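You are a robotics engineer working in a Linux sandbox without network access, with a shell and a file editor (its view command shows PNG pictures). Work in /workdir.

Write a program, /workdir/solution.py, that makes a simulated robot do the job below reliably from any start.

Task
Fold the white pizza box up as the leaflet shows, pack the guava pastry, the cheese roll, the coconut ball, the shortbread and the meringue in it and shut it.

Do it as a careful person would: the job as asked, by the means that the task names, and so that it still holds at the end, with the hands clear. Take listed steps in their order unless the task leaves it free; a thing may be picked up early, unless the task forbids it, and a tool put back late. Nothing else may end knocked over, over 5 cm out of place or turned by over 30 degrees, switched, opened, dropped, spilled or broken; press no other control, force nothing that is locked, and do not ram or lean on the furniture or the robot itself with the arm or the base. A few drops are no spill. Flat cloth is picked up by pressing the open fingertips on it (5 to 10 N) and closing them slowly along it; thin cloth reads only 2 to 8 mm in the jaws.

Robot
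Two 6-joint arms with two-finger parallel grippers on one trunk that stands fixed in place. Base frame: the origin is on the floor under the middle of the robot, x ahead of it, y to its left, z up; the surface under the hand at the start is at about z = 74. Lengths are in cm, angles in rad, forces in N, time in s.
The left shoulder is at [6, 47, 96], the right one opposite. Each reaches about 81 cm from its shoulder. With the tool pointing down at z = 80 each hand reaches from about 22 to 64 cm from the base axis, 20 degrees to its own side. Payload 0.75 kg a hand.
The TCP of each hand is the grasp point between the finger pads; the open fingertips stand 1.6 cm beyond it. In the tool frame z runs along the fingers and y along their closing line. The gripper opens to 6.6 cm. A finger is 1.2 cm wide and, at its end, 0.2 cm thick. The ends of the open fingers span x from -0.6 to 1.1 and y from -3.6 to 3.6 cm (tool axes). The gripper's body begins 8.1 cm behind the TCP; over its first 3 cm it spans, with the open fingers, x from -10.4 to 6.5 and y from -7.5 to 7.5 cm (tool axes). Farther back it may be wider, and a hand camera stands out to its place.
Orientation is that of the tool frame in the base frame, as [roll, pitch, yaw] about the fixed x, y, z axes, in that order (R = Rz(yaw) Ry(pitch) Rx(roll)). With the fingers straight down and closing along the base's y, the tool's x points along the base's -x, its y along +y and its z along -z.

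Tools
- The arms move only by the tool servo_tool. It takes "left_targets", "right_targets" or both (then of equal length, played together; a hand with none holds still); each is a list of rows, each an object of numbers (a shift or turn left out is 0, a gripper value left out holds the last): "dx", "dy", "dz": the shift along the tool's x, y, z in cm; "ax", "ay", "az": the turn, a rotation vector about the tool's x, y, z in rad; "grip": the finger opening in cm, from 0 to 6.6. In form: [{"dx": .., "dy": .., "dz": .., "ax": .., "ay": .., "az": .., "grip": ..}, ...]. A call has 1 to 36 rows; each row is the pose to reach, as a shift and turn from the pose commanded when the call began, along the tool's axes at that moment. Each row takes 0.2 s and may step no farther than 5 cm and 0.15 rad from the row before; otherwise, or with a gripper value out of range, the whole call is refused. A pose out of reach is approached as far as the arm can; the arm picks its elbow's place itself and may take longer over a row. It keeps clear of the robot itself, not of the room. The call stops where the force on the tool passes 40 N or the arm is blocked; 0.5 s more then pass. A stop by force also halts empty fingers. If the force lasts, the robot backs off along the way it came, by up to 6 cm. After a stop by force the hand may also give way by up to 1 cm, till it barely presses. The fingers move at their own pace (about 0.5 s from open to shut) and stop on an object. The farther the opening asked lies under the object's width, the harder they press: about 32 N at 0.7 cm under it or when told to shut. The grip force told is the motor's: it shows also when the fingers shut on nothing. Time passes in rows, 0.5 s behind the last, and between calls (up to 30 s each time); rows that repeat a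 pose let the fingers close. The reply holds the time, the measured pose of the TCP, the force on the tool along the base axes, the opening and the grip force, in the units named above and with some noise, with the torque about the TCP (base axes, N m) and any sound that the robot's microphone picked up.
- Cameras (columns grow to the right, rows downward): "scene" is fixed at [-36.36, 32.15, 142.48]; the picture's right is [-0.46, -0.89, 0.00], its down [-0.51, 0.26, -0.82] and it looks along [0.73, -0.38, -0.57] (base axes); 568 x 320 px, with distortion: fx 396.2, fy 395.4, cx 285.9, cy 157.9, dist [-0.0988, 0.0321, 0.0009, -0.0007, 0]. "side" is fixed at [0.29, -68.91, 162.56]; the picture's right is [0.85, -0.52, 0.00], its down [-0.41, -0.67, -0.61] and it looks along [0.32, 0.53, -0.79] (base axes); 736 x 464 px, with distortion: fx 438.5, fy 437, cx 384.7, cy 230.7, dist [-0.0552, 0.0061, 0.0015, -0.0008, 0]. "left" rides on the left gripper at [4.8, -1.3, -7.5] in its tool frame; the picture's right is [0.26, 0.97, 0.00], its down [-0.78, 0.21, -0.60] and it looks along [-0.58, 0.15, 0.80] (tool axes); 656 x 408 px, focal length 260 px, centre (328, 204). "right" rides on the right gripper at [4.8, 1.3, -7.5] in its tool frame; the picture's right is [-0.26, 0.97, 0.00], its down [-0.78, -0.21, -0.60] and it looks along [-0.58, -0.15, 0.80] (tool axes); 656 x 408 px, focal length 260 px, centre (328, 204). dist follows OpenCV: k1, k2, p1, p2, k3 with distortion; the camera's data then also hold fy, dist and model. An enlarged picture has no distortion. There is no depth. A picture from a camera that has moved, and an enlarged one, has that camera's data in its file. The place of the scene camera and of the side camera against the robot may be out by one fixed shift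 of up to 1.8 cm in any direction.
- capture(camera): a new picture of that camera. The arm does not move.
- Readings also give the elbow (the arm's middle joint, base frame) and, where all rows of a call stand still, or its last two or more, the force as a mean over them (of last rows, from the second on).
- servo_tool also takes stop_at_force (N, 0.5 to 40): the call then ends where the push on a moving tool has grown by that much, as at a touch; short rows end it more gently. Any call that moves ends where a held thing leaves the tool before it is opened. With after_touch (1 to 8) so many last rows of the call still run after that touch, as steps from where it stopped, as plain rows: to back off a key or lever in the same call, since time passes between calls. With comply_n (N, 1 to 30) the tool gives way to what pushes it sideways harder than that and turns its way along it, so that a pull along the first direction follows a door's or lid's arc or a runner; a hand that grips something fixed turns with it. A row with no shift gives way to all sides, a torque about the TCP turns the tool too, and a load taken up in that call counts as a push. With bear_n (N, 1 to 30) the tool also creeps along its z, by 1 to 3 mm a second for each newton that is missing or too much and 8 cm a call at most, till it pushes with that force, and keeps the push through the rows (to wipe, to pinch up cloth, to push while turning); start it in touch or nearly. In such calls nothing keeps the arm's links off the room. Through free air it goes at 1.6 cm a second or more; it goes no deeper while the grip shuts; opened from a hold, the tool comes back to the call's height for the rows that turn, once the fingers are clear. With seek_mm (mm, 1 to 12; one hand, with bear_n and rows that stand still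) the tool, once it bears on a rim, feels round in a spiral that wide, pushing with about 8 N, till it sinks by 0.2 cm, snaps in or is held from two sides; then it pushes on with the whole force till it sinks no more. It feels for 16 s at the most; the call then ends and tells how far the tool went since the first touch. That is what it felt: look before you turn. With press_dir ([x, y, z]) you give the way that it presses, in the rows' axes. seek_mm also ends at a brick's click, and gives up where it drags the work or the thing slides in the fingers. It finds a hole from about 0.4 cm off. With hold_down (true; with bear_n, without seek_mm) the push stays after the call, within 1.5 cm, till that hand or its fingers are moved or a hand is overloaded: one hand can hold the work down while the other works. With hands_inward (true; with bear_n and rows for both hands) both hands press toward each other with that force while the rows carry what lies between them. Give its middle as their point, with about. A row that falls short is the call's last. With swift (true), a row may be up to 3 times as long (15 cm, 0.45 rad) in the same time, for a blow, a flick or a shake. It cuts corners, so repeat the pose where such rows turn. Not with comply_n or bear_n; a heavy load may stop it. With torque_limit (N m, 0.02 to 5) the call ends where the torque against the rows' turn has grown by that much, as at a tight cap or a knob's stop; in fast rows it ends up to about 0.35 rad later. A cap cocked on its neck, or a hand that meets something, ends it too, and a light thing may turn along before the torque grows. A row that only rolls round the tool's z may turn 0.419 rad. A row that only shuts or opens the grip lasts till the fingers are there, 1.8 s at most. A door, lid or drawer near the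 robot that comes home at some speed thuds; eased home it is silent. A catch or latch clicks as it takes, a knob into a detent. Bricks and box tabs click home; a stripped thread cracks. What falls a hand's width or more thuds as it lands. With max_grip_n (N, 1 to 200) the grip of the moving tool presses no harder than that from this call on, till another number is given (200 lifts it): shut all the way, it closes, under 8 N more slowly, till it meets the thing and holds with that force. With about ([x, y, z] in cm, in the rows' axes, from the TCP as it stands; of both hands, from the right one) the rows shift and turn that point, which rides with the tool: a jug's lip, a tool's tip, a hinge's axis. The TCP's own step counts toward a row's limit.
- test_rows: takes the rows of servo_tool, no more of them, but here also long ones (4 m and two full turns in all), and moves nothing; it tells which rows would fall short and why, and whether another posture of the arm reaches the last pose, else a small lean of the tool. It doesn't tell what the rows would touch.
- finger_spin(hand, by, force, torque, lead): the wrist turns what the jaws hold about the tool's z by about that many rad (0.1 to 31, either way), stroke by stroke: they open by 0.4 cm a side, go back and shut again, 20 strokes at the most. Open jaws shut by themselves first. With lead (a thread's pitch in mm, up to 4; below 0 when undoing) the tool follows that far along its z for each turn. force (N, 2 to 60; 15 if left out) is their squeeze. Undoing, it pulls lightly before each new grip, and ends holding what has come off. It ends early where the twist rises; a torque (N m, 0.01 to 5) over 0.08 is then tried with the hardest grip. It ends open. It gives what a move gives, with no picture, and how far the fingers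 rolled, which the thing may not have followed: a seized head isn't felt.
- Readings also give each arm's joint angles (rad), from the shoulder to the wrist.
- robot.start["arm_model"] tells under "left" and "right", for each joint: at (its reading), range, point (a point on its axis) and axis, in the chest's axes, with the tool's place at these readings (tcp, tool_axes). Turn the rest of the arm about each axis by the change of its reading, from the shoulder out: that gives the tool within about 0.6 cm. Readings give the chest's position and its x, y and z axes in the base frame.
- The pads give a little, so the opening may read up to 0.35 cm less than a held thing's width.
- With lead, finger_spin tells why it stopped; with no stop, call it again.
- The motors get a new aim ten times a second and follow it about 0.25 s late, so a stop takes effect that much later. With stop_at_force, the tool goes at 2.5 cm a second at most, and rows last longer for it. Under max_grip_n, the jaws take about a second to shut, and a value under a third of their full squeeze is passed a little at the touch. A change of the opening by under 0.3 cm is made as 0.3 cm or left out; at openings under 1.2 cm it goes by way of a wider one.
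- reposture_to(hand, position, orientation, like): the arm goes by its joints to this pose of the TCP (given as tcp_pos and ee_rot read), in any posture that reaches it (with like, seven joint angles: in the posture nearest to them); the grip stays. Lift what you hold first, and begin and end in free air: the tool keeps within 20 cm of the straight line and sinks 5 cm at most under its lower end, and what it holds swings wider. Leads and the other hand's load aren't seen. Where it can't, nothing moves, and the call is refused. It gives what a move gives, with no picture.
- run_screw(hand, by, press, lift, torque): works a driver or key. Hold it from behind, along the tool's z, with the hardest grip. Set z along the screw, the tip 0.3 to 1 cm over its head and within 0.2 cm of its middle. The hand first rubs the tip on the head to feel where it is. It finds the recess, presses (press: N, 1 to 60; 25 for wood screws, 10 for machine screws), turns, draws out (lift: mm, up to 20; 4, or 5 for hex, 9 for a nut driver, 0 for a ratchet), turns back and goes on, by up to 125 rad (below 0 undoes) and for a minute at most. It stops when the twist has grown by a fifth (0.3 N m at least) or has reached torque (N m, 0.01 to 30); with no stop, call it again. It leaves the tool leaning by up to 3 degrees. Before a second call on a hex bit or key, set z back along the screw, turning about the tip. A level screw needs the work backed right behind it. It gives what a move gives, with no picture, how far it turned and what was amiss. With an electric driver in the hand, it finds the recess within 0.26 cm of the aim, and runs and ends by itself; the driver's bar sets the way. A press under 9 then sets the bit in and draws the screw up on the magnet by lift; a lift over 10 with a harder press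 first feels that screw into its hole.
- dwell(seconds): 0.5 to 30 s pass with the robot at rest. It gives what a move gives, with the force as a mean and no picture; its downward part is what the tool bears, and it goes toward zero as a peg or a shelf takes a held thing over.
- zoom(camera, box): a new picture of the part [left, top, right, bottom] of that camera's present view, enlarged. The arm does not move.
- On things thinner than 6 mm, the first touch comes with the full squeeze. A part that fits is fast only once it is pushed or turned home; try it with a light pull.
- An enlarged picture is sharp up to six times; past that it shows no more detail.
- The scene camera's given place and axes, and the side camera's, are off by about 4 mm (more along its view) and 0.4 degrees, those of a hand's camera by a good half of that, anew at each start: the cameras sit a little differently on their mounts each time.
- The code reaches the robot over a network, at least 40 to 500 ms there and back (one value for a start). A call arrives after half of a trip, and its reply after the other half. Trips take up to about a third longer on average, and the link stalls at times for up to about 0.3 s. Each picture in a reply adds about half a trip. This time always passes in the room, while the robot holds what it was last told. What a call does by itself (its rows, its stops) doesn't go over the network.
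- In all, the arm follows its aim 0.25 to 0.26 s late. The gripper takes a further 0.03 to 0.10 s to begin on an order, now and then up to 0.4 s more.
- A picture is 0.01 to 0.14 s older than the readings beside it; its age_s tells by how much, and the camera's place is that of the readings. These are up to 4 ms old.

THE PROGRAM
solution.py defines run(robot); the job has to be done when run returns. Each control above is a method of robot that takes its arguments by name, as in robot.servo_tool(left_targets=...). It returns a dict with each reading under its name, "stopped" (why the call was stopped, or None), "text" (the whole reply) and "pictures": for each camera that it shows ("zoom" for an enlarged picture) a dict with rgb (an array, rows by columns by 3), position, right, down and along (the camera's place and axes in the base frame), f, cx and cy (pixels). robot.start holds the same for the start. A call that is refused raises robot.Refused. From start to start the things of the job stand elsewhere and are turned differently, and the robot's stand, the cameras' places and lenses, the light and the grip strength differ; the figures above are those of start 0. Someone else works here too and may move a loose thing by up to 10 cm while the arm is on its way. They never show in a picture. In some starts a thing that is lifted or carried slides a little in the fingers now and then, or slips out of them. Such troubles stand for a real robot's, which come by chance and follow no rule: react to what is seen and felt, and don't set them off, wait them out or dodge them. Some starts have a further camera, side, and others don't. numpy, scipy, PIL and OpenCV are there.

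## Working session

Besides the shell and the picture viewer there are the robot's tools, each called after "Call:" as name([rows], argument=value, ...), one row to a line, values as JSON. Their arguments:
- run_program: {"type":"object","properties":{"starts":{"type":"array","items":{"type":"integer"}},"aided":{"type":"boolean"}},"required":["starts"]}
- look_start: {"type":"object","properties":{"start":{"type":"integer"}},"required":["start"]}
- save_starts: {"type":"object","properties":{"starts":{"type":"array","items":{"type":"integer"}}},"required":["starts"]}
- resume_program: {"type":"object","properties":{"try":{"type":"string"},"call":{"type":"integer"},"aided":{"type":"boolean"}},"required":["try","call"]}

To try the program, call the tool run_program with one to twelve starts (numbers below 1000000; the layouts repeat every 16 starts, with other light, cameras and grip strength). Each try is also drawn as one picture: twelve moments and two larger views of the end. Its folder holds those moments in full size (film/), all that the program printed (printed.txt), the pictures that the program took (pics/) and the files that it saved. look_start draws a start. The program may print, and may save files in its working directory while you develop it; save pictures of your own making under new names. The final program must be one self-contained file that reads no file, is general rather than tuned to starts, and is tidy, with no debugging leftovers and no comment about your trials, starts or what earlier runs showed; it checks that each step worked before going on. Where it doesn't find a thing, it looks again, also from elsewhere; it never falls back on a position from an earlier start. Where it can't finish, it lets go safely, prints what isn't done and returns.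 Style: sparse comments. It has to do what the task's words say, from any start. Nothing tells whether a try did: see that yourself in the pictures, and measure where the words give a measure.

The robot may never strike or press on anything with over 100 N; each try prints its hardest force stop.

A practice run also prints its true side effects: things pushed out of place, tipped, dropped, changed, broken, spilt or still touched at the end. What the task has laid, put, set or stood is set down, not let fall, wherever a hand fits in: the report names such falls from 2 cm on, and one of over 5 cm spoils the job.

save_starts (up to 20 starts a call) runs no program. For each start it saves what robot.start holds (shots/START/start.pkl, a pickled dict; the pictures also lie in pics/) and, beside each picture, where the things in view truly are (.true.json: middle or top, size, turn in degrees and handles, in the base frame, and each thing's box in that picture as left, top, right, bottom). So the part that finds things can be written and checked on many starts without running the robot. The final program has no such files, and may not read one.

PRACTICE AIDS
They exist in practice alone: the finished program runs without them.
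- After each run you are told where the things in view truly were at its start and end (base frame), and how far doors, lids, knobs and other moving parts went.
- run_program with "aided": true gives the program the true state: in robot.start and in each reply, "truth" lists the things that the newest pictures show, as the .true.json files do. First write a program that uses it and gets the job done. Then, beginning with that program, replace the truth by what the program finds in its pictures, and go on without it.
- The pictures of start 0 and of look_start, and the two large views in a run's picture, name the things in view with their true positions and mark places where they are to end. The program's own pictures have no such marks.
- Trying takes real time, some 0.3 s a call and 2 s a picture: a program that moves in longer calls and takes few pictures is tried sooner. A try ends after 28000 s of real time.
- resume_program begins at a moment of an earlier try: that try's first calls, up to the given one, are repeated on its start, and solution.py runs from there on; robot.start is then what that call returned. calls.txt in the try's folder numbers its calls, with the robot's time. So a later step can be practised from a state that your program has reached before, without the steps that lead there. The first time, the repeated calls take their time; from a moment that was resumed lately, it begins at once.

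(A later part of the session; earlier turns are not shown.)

```bash
cd /workdir; wc -l dev/*.py; ls exp runs | head -100
```

```text
   20 dev/an1.py
   38 dev/an2.py
   19 dev/an3.py
    9 dev/an4.py
  116 dev/arm.py
   29 dev/base0.py
  112 dev/dbg.py
   42 dev/fingerfit.py
   37 dev/fit0.py
  219 dev/fold.py
  243 dev/hands.py
   20 dev/lay.py
  192 dev/model.py
  298 dev/rig.py
  105 dev/roll.py
   49 dev/scene.py
   16 dev/sheet.py
  143 dev/sim.py
   23 dev/tracing.py
   29 dev/util.py
 1759 total
exp:
__pycache__
crush.py
ear.py
find.py
hold.py
ideal.py
leanmap.py
leanmap2.py
pry2.py
pry3.py
pry4.py
pry5.py
pry6.py
pry7.py
pry8.py
reach.py
relook.py
roll.py
roll2.py
roll3.py
roll4.py
t1.py
t10.py
t11.py
t2.py
t3.py
t4.py
t5.py
t6.py
t7.py
t8.py
t9.py

runs:
002_start2
003_start6
004_start14
005_start11
005_start4
006_start1
007_start11
008_start11
009_start11
010_start11
011_start11
012_start11
013_start11
014_start11
015_start11
016_start11
017_start11
018_start11
019_start11
020_start11
021_start11
022_start11
023_start11
024_start11
025_start11
026_start11
027_start11
028_start16
028_start19
028_start29
028_start30
029_start11
029_start13
029_start8
030_start10
030_start11
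030_start15
030_start6
031_start8
032_start8
033_start8
034_start8
035_start11
035_start3
035_start5
035_start8
036_start3
036_start5
036_start8
037_start11
037_start3
037_start5
037_start8
038_start3
039_start2
039_start3
039_start5
039_start8
040_start15
040_start18
040_start2
040_start6
040_start8
041_start2
041_start5
```

```bash
cd /workdir; cat dev/model.py dev/arm.py dev/rig.py
```

```text
import numpy as np
import cv2
from scipy.spatial.transform import Rotation as Rot

THICK = 0.28
UP = np.array([0.0, 0.0, 1.0])


def rv(v):
    return Rot.from_rotvec(v).as_matrix()


def rvec(R):
    return Rot.from_matrix(R).as_rotvec()


def frame(R=np.eye(3), p=(0, 0, 0)):
    T = np.eye(4)
    T[:3, :3], T[:3, 3] = R, p
    return T


def apply(T, P):
    return np.asarray(P, float) @ T[:3, :3].T + T[:3, 3]


def turn_about(point, vec):
    R = rv(vec)
    return frame(R, np.asarray(point, float) - R @ np.asarray(point, float))


def both(half):
    return half + [(-x, y) for x, y in half[::-1]]


def make_panels():
    """name: (parent, point on the crease, way the panel lies from it, flat outline)"""
    p = {
        'base': (None, (0, 0), (0, 1), both([(11.15, -9.65), (11.15, 9.65)])),
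        'front': ('base', (0, 9.65), (0, 1), both([(11.25, 9.65), (11.25, 14.45)])),
        'top': ('front', (0, 14.45), (0, 1), both([(10.87, 14.45), (10.85, 15.14)])),
        'inner': ('top', (0, 15.14), (0, 1), both([(10.85, 15.14), (10.55, 19.72)])),
        'back': ('base', (0, -9.65), (0, -1), both([(11.15, -14.45), (11.15, -9.65)])),
        'lid': ('back', (0, -14.45), (0, -1), both([(10.7, -32.78), (10.7, -14.45)])),
        'flap': ('lid', (0, -32.78), (0, -1), both([(9.03, -36.9), (10.22, -32.78)])),
    }
    wing = [(10.7, -32.22), (14.7, -30.7), (14.7, -19.55), (13.95, -18.0), (13.1, -16.75),
            (12.25, -15.85), (11.45, -15.3), (10.7, -15.12)]
    front_ear = [(11.45, 9.32), (15.73, 9.32), (15.73, 13.27), (14.7, 15.3), (11.45, 15.3)]
    back_ear = [(11.45, -14.95), (14.75, -14.95), (15.73, -12.95), (15.73, -9.32), (11.45, -9.32)]
    side = [(11.15, -9.38), (15.95, -9.38), (15.95, 9.38), (11.15, 9.38)]
    for s, n in ((1, '+'), (-1, '-')):
        def put(poly):
            return [(s * x, y) for x, y in poly[::s]]
        p['side' + n] = ('base', (s * 11.15, 0), (s, 0), put(side))
        p['fear' + n] = ('side' + n, (s * 13.6, 9.32), (0, 1), put(front_ear))
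        p['bear' + n] = ('side' + n, (s * 13.6, -9.32), (0, -1), put(back_ear))
        p['wing' + n] = ('lid', (s * 10.65, -23.6), (s, 0), put(wing))
    return p


PANELS = make_panels()
SLOTS = [[(s * x, y) for x, y in [(4.34, 8.75), (4.34, 9.2), (7.96, 9.2), (7.96, 8.75)][::s]]
         for s in (1, -1)]


def panel_frames(folds):
    """Where each panel's flat coordinates lie in the box frame, for folds in degrees."""
    F = {'base': frame(p=(0, 0, THICK / 2))}
    for name, (parent, point, way, _) in PANELS.items():
        if parent:
            axis = np.array([way[1], -way[0], 0.0]) * np.radians(folds.get(name, 0.0))
            F[name] = F[parent] @ turn_about((*point, 0), axis)
    return F


def make_prisms():
    out = {}
    for name, (_, _, _, poly) in PANELS.items():
        a = np.array(poly)
        d = np.roll(a, -1, 0) - a
        n = np.c_[d[:, 1], -d[:, 0], 0 * d[:, 0]] / np.linalg.norm(d, axis=1)[:, None]
        out[name] = (np.vstack([UP, -UP, n]), np.r_[THICK / 2, THICK / 2, (n[:, :2] * a).sum(1)])
    return out


PRISMS = make_prisms()


def cast(F, eye, rays):
    """Depth, panel number and face normal where each ray meets the box."""
    depth = np.full(len(rays), np.inf)
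    which = np.full(len(rays), -1)
    face = np.zeros(len(rays), int)
    normal = np.zeros((len(rays), 3))
    for k, (name, (n, d)) in enumerate(PRISMS.items()):
        n = n @ F[name][:3, :3].T
        gap = d + n @ (F[name][:3, 3] - eye)
        rate = rays @ n.T
        t = gap / np.where(abs(rate) < 1e-9, 1e-9, rate)
        entry = np.where(rate < 0, t, -np.inf)
        near, far = entry.max(1), np.where(rate >= 0, t, np.inf).min(1)
        hit = (near < far) & (near > 0) & (near < depth)
        depth[hit], which[hit], face[hit] = near[hit], k, entry.argmax(1)[hit]
        normal[hit] = n[face[hit]]
    return depth, which, face, normal


def make_samples(step=0.45):
    names, pts, outs, slot = [], [], [], []
    polys = [(n, v[3], False) for n, v in PANELS.items()] + [('base', s, True) for s in SLOTS]
    for name, poly, is_slot in polys:
        a = np.array(poly)
        for p, q in zip(a, np.roll(a, -1, 0)):
            length = np.linalg.norm(q - p)
            n = max(1, int(length / step))
            for u in (np.arange(n) + 0.5) / n:
                names.append(name)
                pts.append([*(p + u * (q - p)), 0])
                outs.append([(q - p)[1] / length, -(q - p)[0] / length, 0])
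                slot.append(is_slot)
    index = np.array([list(PANELS).index(n) for n in names])
    return index, np.array(pts), np.array(outs), np.array(slot)


S_PANEL, S_POINT, S_OUT, S_SLOT = make_samples()


class View:
    """A picture with its camera; pose is the camera's frame (right, down, along)."""

    def __init__(self, pic):
        self.rgb = np.asarray(pic['rgb'])
        self.h, self.w = self.rgb.shape[:2]
        self.K = np.array([[pic['f'], 0, pic['cx'] - 0.5],
                           [0, pic.get('fy', pic['f']), pic['cy'] - 0.5], [0, 0, 1.0]])
        self.dist = np.array(pic['dist'] if pic.get('dist') is not None else np.zeros(5), float)
        axes = np.c_[pic['right'], pic['down'], pic['along']]
        self.pose = frame(Rot.from_matrix(axes).as_matrix(), pic['position'])

    def project(self, pose, P):
        Q = (np.asarray(P, float) - pose[:3, 3]) @ pose[:3, :3]
        z = np.maximum(Q[..., 2], 1e-3)
        x, y = Q[..., 0] / z, Q[..., 1] / z
        k1, k2, p1, p2, k3 = self.dist
        r = np.minimum(x * x + y * y, 2.0)
        g = 1 + r * (k1 + r * (k2 + r * k3))
        x, y = x * g + 2 * p1 * x * y + p2 * (r + 2 * x * x), y * g + p1 * (r + 2 * y * y) + 2 * p2 * x * y
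        return np.stack([self.K[0, 2] + self.K[0, 0] * x, self.K[1, 2] + self.K[1, 1] * y], -1)

    def rays(self, pose, uv):
        xy = cv2.undistortPoints(np.asarray(uv, float).reshape(-1, 1, 2), self.K, self.dist)[:, 0]
        d = np.c_[xy, np.ones(len(xy))] @ pose[:3, :3].T
        return d / np.linalg.norm(d, axis=1)[:, None]

    def inside(self, uv, margin=2):
        return ((uv[..., 0] >= margin) & (uv[..., 0] < self.w - 1 - margin)
                & (uv[..., 1] >= margin) & (uv[..., 1] < self.h - 1 - margin))


def place_samples(F, index, local):
    M = np.array([F[n] for n in PANELS])[index]
    return np.einsum('nij,nj->ni', M[:, :3, :3], local) + M[:, :3, 3]


def visible_edges(view, pose, folds):
    """Edge points of the faces that the camera sees: panel, flat place, pixel, normal, kind."""
    F = panel_frames(folds)
    eye = pose[:3, 3]
    facing = np.array([np.sign((eye - F[n][:3, 3]) @ F[n][:3, 2]) for n in PANELS])
    local = S_POINT + np.outer(facing[S_PANEL], UP) * THICK / 2
    P = place_samples(F, S_PANEL, local)
    uv = view.project(pose, P)
    along = view.project(pose, place_samples(F, S_PANEL, local + 0.05 * np.cross(UP, S_OUT))) - uv
    out = view.project(pose, place_samples(F, S_PANEL, local + 0.05 * S_OUT)) - uv
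    n = np.c_[along[:, 1], -along[:, 0]] / (np.linalg.norm(along, axis=1)[:, None] + 1e-9)
    n *= np.sign((n * out).sum(1))[:, None]
    keep = np.flatnonzero(view.inside(uv) & ((P - eye) @ pose[:3, 2] > 2))
    if not len(keep):
        return S_PANEL[keep], local[keep], uv[keep], n[keep], keep
    _, which, face, normal = cast(F, eye, view.rays(pose, uv[keep] - 1.2 * n[keep]))
    d1, _, face1, normal1 = cast(F, eye, view.rays(pose, uv[keep] + 1.2 * n[keep]))
    d2, _, _, _ = cast(F, eye, view.rays(pose, uv[keep] + (2 + view.K[0, 0] * THICK / np.linalg.norm(P[keep] - eye, axis=1))[:, None] * n[keep]))
    own = (which == S_PANEL[keep]) & (face < 2)
    behind = d1 - np.linalg.norm(P[keep] - eye, axis=1)
    free = np.isinf(d1) | ((face1 >= 2) & np.isinf(d2)) | S_SLOT[keep]
    step = (behind > 1.0) | (face1 >= 2)
    bend = (normal * normal1).sum(1) < 0.8
    kind = np.where(free, 0, np.where(step, 1, np.where(bend, 2, -1)))
    ok = own & (kind >= 0)
    keep = keep[ok]
    return S_PANEL[keep], local[keep], uv[keep], n[keep], kind[ok]
from model import *

TABLE = 74.0
TIP = np.array([0.3, 0.0, 1.6])
DOWN = np.diag([-1.0, 1.0, -1.0])
JOINTS = [0, 1, 3, 4, 5, 6]
STIFFNESS = 100 * np.array([74.0, 230, 222, 47, 170, 10])
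MOUNT = {'left': frame(rv([-0.543, -0.418, 1.264]), [4.76, -1.258, -7.504]),
         'right': frame(rv([-0.448, -0.582, 1.760]), [4.775, 1.262, -7.464])}


def inv(T):
    return frame(T[:3, :3].T, -T[:3, :3].T @ T[:3, 3])


def gap(A, B):
    """Shift and turn that take pose A to pose B, in the outer frame's axes."""
    return np.r_[B[:3, 3] - A[:3, 3], rvec(B[:3, :3] @ A[:3, :3].T)]


def nudge(T, d):
    return frame(rv(d[3:]) @ T[:3, :3], T[:3, 3] + d[:3])


class Arm:
    """Kinematics of one arm. Poses are those of the point between the fingertips."""

    def __init__(self, side, start):
        m = start['arm_model'][side]
        chest = frame(np.array(start['chest axes']).T, start['chest position'])
        self.side = side
        self.at = np.array(m['at'])[JOINTS]
        self.range = np.array(m['range'])[JOINTS]
        self.point = apply(chest, np.array(m['point'])[JOINTS])
        self.axis = np.array(m['axis'])[JOINTS] @ chest[:3, :3].T
        self.axis /= np.linalg.norm(self.axis, axis=1)[:, None]
        self.cross = [np.cross(np.eye(3), a) for a in self.axis]
        self.home = chest @ frame(Rot.from_matrix(np.array(m['tool_axes']).T).as_matrix(), m['tcp'])
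        self.cal = np.zeros(15)
        self.band = np.radians([0.2, 0.55, 0.5, 0.25, 0.2, 0.35])
        self.bias = np.zeros(6)
        self.doubt = np.tile(np.diag(np.radians([0.4, 0.15]) ** 2), (6, 1, 1))
        self.read(start)
        self.settle()
        self.grip = self.opening

    def settle(self):
        """Take the reading as the command, as the robot does after a stop."""
        self.aim, self.sent = self.q.copy(), self.chain(self.q)[0]
        self.way, self.push, self.led = np.zeros(6), np.zeros(6), np.zeros(6)
        self.doubt[:, 0, 0] += np.radians(0.4) ** 2

    def lead(self, q, push):
        """How far the joints' commands must lie ahead for a force and torque at the tips."""
        if not push.any():
            return np.zeros(6)
        T, J, _ = self.chain(q)
        return J.T @ np.r_[push[:3], push[3:] + np.cross(T[:3, :3] @ TIP, push[:3])] / STIFFNESS

    def chain(self, q):
        R, p = np.eye(3), np.zeros(3)
        axes, points = np.zeros((6, 3)), np.zeros((6, 3))
        for i, a in enumerate(q - self.at):
            axes[i], points[i] = R @ self.axis[i], R @ self.point[i] + p
            K = self.cross[i]
            R = R @ (np.eye(3) + np.sin(a) * K + (1 - np.cos(a)) * K @ K)
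            p = points[i] - R @ self.point[i]
        T = frame(R, p) @ self.home
        return T, np.vstack([np.cross(axes, T[:3, 3] - points).T, axes.T]), points

    def invert(self, T, q, steps=12):
        for _ in range(steps):
            now, J, _ = self.chain(q)
            e = gap(now, T) * [1, 1, 1, 20, 20, 20]
            if e @ e < 1e-5:
                break
            J = J * np.array([1, 1, 1, 20, 20, 20])[:, None]
            step = np.linalg.solve(J.T @ J + 0.05 * np.eye(6), J.T @ e)
            q = q + step / max(1.0, abs(step).max() / 0.4)
        return q, np.linalg.norm(e)

    def read(self, reply):
        s = self.side
        T = frame(Rot.from_euler('xyz', reply[s + '_ee_rot']).as_matrix(), reply[s + '_tcp_pos'])
        joints = np.array(reply[s + '_joint angles'])[JOINTS]
        self.q = (joints + self.invert(T, joints)[0]) / 2
        self.opening = reply[s + '_opening']
        self.force = np.array(reply[s + '_wrist_force'])

    def tool(self, q, cal=None):
        cal = self.cal if cal is None else cal
        return frame(p=cal[12:]) @ self.chain(q + cal[:6])[0]

    def camera(self, cal=None):
        cal = self.cal if cal is None else cal
        return self.tool(self.q, cal) @ nudge(MOUNT[self.side], np.r_[cal[6:9], cal[9:12]])

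    def pose(self, q=None):
        return self.tool(self.q if q is None else q) @ frame(p=TIP)

    def solve(self, T, q, steps=12):
        q, miss = self.invert(frame(p=-self.cal[12:]) @ T @ frame(p=-TIP), q + self.cal[:6], steps)
        return q - self.cal[:6], miss

    def allows(self, q):
        return bool((q > self.range[:, 0] + 0.04).all() and (q < self.range[:, 1] - 0.04).all() and q[2] > 0.36 and q[4] > 0.17)

    def posture(self, T):
        """Joint angles for a pose with the elbow up and the wrist not flipped, or None."""
        wrist = T[:3, 3] - 21.6 * T[:3, 2] - self.point[1]
        swing = np.arctan2(wrist[1], wrist[0]) * np.sign(self.axis[0][2])
        q = np.array([swing, 0.3, 1.3, 0.0, 1.5, 0.0])
        q[5] = rvec(self.pose(q)[:3, :3].T @ T[:3, :3])[2]
        q, miss = self.solve(T, q, 40)
        q[5] = (q[5] + np.pi) % (2 * np.pi) - np.pi
        return q if miss < 0.1 and self.allows(q) else None
from arm import *
import time

FOLDS = [n for n in PANELS if n != 'base']
CAL = {'right': slice(0, 15), 'left': slice(15, 30)}
CAM = {'scene': slice(30, 36), 'side': slice(36, 42)}
BOX, FOLD = slice(42, 45), slice(45, 45 + len(FOLDS))


def sample(img, uv):
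    uv = uv.astype(np.float32)
    return cv2.remap(img, uv[..., 0], uv[..., 1], cv2.INTER_LINEAR, borderMode=cv2.BORDER_REPLICATE)


def finger_edges(opening):
    rows = []
    a, b = np.array([0.8, opening / 2 + 0.015, 1.6]), np.array([-0.21, opening / 2 + 0.015, 1.6])
    for s in (1, -1):
        for p, d, u in ((a, b - a, np.linspace(0.25, 0.75, 6)),
                        (b, [-1.747, 0.471, -5], np.linspace(0.08, 0.85, 14)),
                        (a + [0, 0.15, 0], [0.989, 2.234, -5], np.linspace(0.08, 0.6, 12))):
            rows.append(np.c_[p + np.outer(u, d), np.tile(d, (len(u), 1))] * [1, s, 1, 1, s, 1])
    return np.vstack(rows)


def finger_mask(view, mount, opening):
    mask = np.zeros((view.h, view.w), np.uint8)
    for s in (1, -1):
        pts = [(x, s * (opening / 2 + y), z) for z, xs, ys in
               ((1.6, (-0.21, 0.8), (0, 0.2)), (-3.0, (-1.85, 1.75), (0.4, 2.3)),
                (-5.0, (-2.7, 2.5), (0.6, 3.1)), (-7.5, (-2.7, 2.0), (0.6, 3.1)))
               for x in xs for y in ys]
        uv = np.clip(view.project(mount, pts), -3000, 3000)
        cv2.fillConvexPoly(mask, cv2.convexHull(uv.astype(np.int32)), 1)
    return cv2.dilate(mask, np.ones((7, 7), np.uint8))


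class Edges:
    """Edge strengths of a picture along given normals."""

    def __init__(self, view, mask=None):
        rgb = cv2.GaussianBlur(view.rgb.astype(np.float32), (0, 0), 0.7)
        white = rgb.min(2)
        top = np.percentile(white, 98)
        self.view = view
        self.white = (white / top).astype(np.float32)
        self.hidden = (np.zeros_like(white) if mask is None else mask).astype(np.float32)
        dark = (rgb.max(2) < 0.3 * top).astype(np.uint8)
        dark = cv2.morphologyEx(dark, cv2.MORPH_OPEN, np.ones((7, 7), np.uint8))
        self.hidden = np.maximum(self.hidden, cv2.dilate(dark, np.ones((3, 3), np.uint8)))

    def profile(self, uv, n, kind, reach):
        s = np.arange(-reach - 2, reach + 2.01, 0.5)
        pts = uv[:, None] + s[None, :, None] * n[:, None]
        w = sample(self.white, pts)
        inner, outer = w[:, 2:-6], w[:, 6:-2]
        g = (inner - outer) / np.maximum(np.maximum(inner, outer), 0.4)
        g = np.where(kind[:, None] == 0, g, abs(g) * 2)
        seen = (sample(self.hidden, pts[:, 4:-4]) < 0.1) & self.view.inside(pts[:, 4:-4])
        return s[4:-4], np.where(seen & (w[:, :-8] > 0.3), np.minimum(g, 0.35) + 0.05 * g, 0), seen

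    def match(self, uv, n, kind, reach):
        s, g, seen = self.profile(uv, n, kind, reach)
        k = np.clip((g * np.exp(-0.5 * (s / reach) ** 2)).argmax(1), 1, len(s) - 2)
        r = np.arange(len(k))
        wide = sample(self.white, uv[:, None] + (s[k][:, None] + np.arange(-2.5, 2.6, 0.5))[..., None] * n[:, None])
        slope = wide[:, :-1] - wide[:, 1:]
        slope = np.maximum(slope * np.sign(slope[:, 3:7].sum(1))[:, None], 0) ** 2 + 1e-9
        off = s[k] + slope @ np.arange(-2.25, 2.3, 0.5) / slope.sum(1)
        return off, g[r, k] > 0.08, seen[:, len(s) // 2]


class Rig:
    def __init__(self, robot):
        self.robot = robot
        self.arms = {s: Arm(s, robot.start) for s in CAL}
        self.x = np.zeros(FOLD.stop)
        arm = [0.02, 0.01, 0.01, 0.06, 0.06, 0.06] + [0.2] * 3 + [0.004] * 3
        self.P = np.diag(np.square(arm + [0.01, 0.01, 0.3] + arm + [1.0, 1.0, 0.3]
                                   + ([1.5] * 3 + [0.008] * 3) * 2 + [1.5, 1.5, 0.05] + [0.1] * len(FOLDS)))
        self.reply = robot.start

    def box(self, x=None):
        bx, by, turn = (self.x if x is None else x)[BOX]
        return frame(rv([0, 0, turn]), [bx, by, TABLE])

    @property
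    def folds(self):
        return dict(zip(FOLDS, self.x[FOLD]))

    def expect(self, name, angle, spread):
        i = FOLD.start + FOLDS.index(name)
        self.x[i] = angle
        self.P[i, :] = self.P[:, i] = 0
        self.P[i, i] = spread ** 2

    def loosen(self, shift, turn):
        self.P[BOX, BOX] += np.diag([shift, shift, turn]) ** 2

    def store(self, x, P):
        self.x, self.P = x, (P + P.T) / 2
        for s, arm in self.arms.items():
            arm.cal = x[CAL[s]]

    def eye(self, camera, view, x):
        if camera in CAL:
            return inv(self.box(x)) @ self.arms[camera].camera(x[CAL[camera]])
        return inv(self.box(x)) @ nudge(view.pose, x[CAM[camera]])

    def picture(self, camera):
        return View(self.robot.capture(camera=camera)['pictures'][camera])

    def hidden(self, camera, view):
        if camera not in CAL:
            return np.zeros((view.h, view.w), np.uint8)
        arm = self.arms[camera]
        return finger_mask(view, nudge(MOUNT[camera], arm.cal[6:12]), arm.opening)

    def fit_mount(self, side, view):
        arm, part = self.arms[side], slice(CAL[side].start + 6, CAL[side].start + 12)
        E = finger_edges(arm.opening)
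        value = cv2.GaussianBlur(view.rgb.astype(np.float32).max(2), (0, 0), 0.6)
        d, prior = self.x[part].copy(), np.linalg.inv(self.P[part, part])
        for reach in (16, 8, 4, 3):
            def pixels(d, pts=E[:, :3]):
                return view.project(nudge(MOUNT[side], d), pts)
            uv = pixels(d)
            t = pixels(d, E[:, :3] + 0.01 * E[:, 3:]) - uv
            n = np.c_[t[:, 1], -t[:, 0]] / np.linalg.norm(t, axis=1)[:, None]
            core = np.repeat(pixels(d, [[0, s * (arm.opening / 2 + 0.5), -1] for s in (1, -1)]), len(E) // 2, 0)
            n *= np.sign(((uv - core) * n).sum(1))[:, None]
            s = np.arange(-reach - 1, reach + 1.01, 0.25)
            p = sample(value, uv[:, None] + s[None, :, None] * n[:, None])
            g = np.where(p[:, :-8] < 110, p[:, 8:] - p[:, :-8], 0)
            ok = (g.max(1) > 30) & view.inside(uv)
            target = uv + s[4:-4][g.argmax(1)][:, None] * n
            for _ in range(3):
                e = ((pixels(d) - target) * n).sum(1)
                J = np.stack([((pixels(d + h) - pixels(d)) * n).sum(1) / 1e-4 for h in 1e-4 * np.eye(6)], 1)
                scale = max(0.6, reach / 5)
                w = ok / (scale ** 2 + e ** 2) * 0.3
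                H = J.T @ (J * w[:, None]) + prior
                d = d - np.linalg.solve(H, J.T @ (w * e) + prior @ (d - self.x[part]))
        if (ok & (abs(e) < 1)).sum() < 30:
            return False
        self.x[part] = d
        self.P[part, part] = np.linalg.inv(H) + np.diag([0.03] * 3 + [0.0] * 3) ** 2
        self.store(self.x, self.P)
        return True

    def fit(self, camera, view, guess, reaches):
        """Fit the box to one picture; gives the new state, its covariance and the match."""
        edges = Edges(view, self.hidden(camera, view))
        pose0, folds0 = self.eye(camera, view, self.x), guess[FOLD]
        m = 6 + len(FOLDS)
        G = np.zeros((m, len(self.x)))
        G[6:, FOLD] = np.eye(len(FOLDS))
        for i in np.r_[CAL.get(camera) or CAM[camera], BOX]:
            x = self.x.copy()
            x[i] += 1e-5
            G[:6, i] = gap(pose0, self.eye(camera, view, x)) / 1e-5
        S = G @ self.P @ G.T + np.diag([0.04] * 3 + [0.0015] * 3 + [0.3] * len(FOLDS)) ** 2
        prior = np.linalg.inv(S)
        y = np.r_[gap(pose0, self.eye(camera, view, guess)), 0 * folds0]
        free = list(range(6)) + [i for i in range(6, m) if S[i, i] > 0.5]

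        def unpack(y):
            return nudge(pose0, y[:6]), dict(zip(FOLDS, folds0 + y[6:]))

        for reach in reaches:
            index, local, uv, n, kind = visible_edges(view, *unpack(y))
            if len(index) < 10:
                return None
            off, found, seen = edges.match(uv, n, kind, reach)
            target = uv + off[:, None] * n

            def misfit(y):
                pose, folds = unpack(y)
                return ((view.project(pose, place_samples(panel_frames(folds), index, local)) - target) * n).sum(1)

            e = misfit(y)
            J = np.zeros((len(e), m))
            for i in free:
                J[:, i] = (misfit(y + 1e-4 * np.eye(m)[i]) - e) / 1e-4
            scale, step = max(0.7, reach / 4), np.zeros(m)
            for _ in range(5):
                w = found * np.where(kind == 0, 0.3, 0.15) / (1 + ((e + J @ step) / scale) ** 2) ** 2 / scale ** 2
                H = J.T @ (J * w[:, None]) + prior
                step = -np.linalg.solve(H, J.T @ (w * e) + prior @ y)
            y, e = y + step, e + J @ step
        gain = self.P @ G.T @ prior
        good = found & (abs(e) < 1.5)
        outline = seen & (kind == 0)
        missed, there = (np.bincount(index[k], minlength=len(PANELS)) for k in (outline & ~good, outline))
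        return dict(missing=[list(PANELS)[i] for i in np.argsort(-missed) if i and missed[i] > max(5, 0.45 * there[i])],
                    x=np.r_[self.x[:FOLD.start], folds0] + gain @ y, P=self.P - gain @ (S - np.linalg.inv(H)) @ gain.T,
                    score=good.sum() - 1.5 * (seen & ~good).sum() - y @ prior @ y / 2,
                    count=int(good.sum()), share=(good & outline).sum() / max(1, outline.sum()),
                    surprise=float(y @ prior @ y), pose=unpack(y)[0], folds=unpack(y)[1])

    def plan(self, arm, path, speed=2.5, spin=0.11):
        """Rows of joint angles, opening and push through (pose, opening[, push]) points."""
        rows, q, last, grip, push = [], arm.aim, arm.pose(arm.aim), arm.grip, arm.push
        for T, opening, *more in path:
            d = gap(last, T)
            load = more[0] if more else np.zeros(6)
            opening = grip if opening is None else opening
            n = max(1, int(np.ceil(max(np.linalg.norm(d[:3]) / speed, np.linalg.norm(d[3:]) / spin,
                                       np.linalg.norm((load - push)[:3]) / 7) - 0.01)))
            u0 = 0.0
            for end in np.arange(1, n + 1) / n:
                while u0 < end:
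                    u = end
                    ahead, miss = arm.solve(nudge(last, d * u), q)
                    parts = np.ceil(abs(ahead - q).max() / (1.6 * spin))
                    if parts > 1:
                        u = u0 + (end - u0) / parts
                        ahead, miss = arm.solve(nudge(last, d * u), q)
                    if miss > 0.1 or not arm.allows(ahead) or len(rows) > 400:
                        raise OutOfReach(f'{arm.side} hand: {T[:3, 3].round(1)}')
                    q, u0 = ahead, u
                    rows.append((q, grip + (opening - grip) * u, push + (load - push) * u))
            last, grip, push = T, opening, load
        return rows

    def send(self, plans, **options):
        """Play joint rows, leading each joint by its friction band and by the push wanted."""
        total = max(len(p) for p in plans.values())
        for first in range(0, total, 34):
            targets, last = {}, {}
            for side, rows in plans.items():
                arm, out, before = self.arms[side], [], np.eye(4)
                for k in range(first, min(first + 34, total)):
                    q, grip, push = rows[min(k, len(rows) - 1)]
                    lead = arm.lead(q, push)
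                    arm.way = np.clip(arm.way + (q + lead - arm.aim - arm.led) / np.radians(0.15), -1, 1)
                    T = arm.chain(q + lead + arm.bias + arm.band * arm.way)[0]
                    arm.aim, arm.grip, arm.push, arm.led = q, grip, push, lead
                    d = gap(np.eye(4), inv(arm.sent) @ T)
                    step = gap(before, frame(rv(d[3:]), d[:3]))
                    step /= max(1.0, np.linalg.norm(step[:3]) / 4.9, np.linalg.norm(step[3:]) / 0.147)
                    before = nudge(before, step)
                    d, T = gap(np.eye(4), before), arm.sent @ before
                    out.append(dict(zip(('dx', 'dy', 'dz', 'ax', 'ay', 'az', 'grip'),
                                        map(float, [*d, np.clip(grip, 0, 6.6)]))))
                targets[side + '_targets'], last[side] = out + out[-1:], T
            self.reply = self.robot.servo_tool(**targets, **options)
            for side, arm in self.arms.items():
                arm.read(self.reply)
                arm.sent = last.get(side, arm.sent)
            if self.reply['stopped'] or 'out of reach' in self.reply['text']:
                for side in plans:
                    self.arms[side].settle()
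                return False
        return True

    def move(self, side, path, speed=2.5, spin=0.11, **options):
        return self.send({side: self.plan(self.arms[side], path, speed, spin)}, **options)

    def route(self, side, poses, opening=None):
        """Straight lines through free air, the wrist turning within its range."""
        arm = self.arms[side]
        path, q = [], arm.aim
        for T in poses:
            goal = arm.posture(T)
            if goal is None:
                raise OutOfReach(f'{side} hand: {T[:3, 3].round(1)}')
            p0 = arm.pose(q)[:3, 3]
            n = int(abs(goal - q)[3:].max() / 0.5) + 1
            for u in np.arange(1, n + 1) / n:
                path.append((frame(arm.pose(q + u * (goal - q))[:3, :3], p0 + u * (T[:3, 3] - p0)), opening))
            q = goal
        return path

    def travel(self, side, poses, opening=None, speed=3.8):
        ok = self.move(side, self.route(side, poses, opening), speed, 0.125)
        if ok:
            self.learn(side)
        return ok

    def learn(self, side):
        """In free air, what is left between aim and reading is the servo's own error."""
        arm = self.arms[side]
        for j in range(6):
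            h = np.array([1.0, arm.way[j]])
            P = arm.doubt[j] + np.diag(np.radians([0.08, 0.02]) ** 2)
            gain = P @ h / (h @ P @ h + np.radians(0.12) ** 2)
            arm.bias[j], arm.band[j] = [arm.bias[j], arm.band[j]] + gain * (arm.aim[j] - arm.q[j])
            arm.doubt[j] = P - np.outer(gain, h @ P)
        arm.band = np.clip(arm.band, 0.001, 0.02)

    def error(self, side):
        arm = self.arms[side]
        return gap(arm.pose(arm.aim), arm.pose())


class OutOfReach(Exception):
    pass
```

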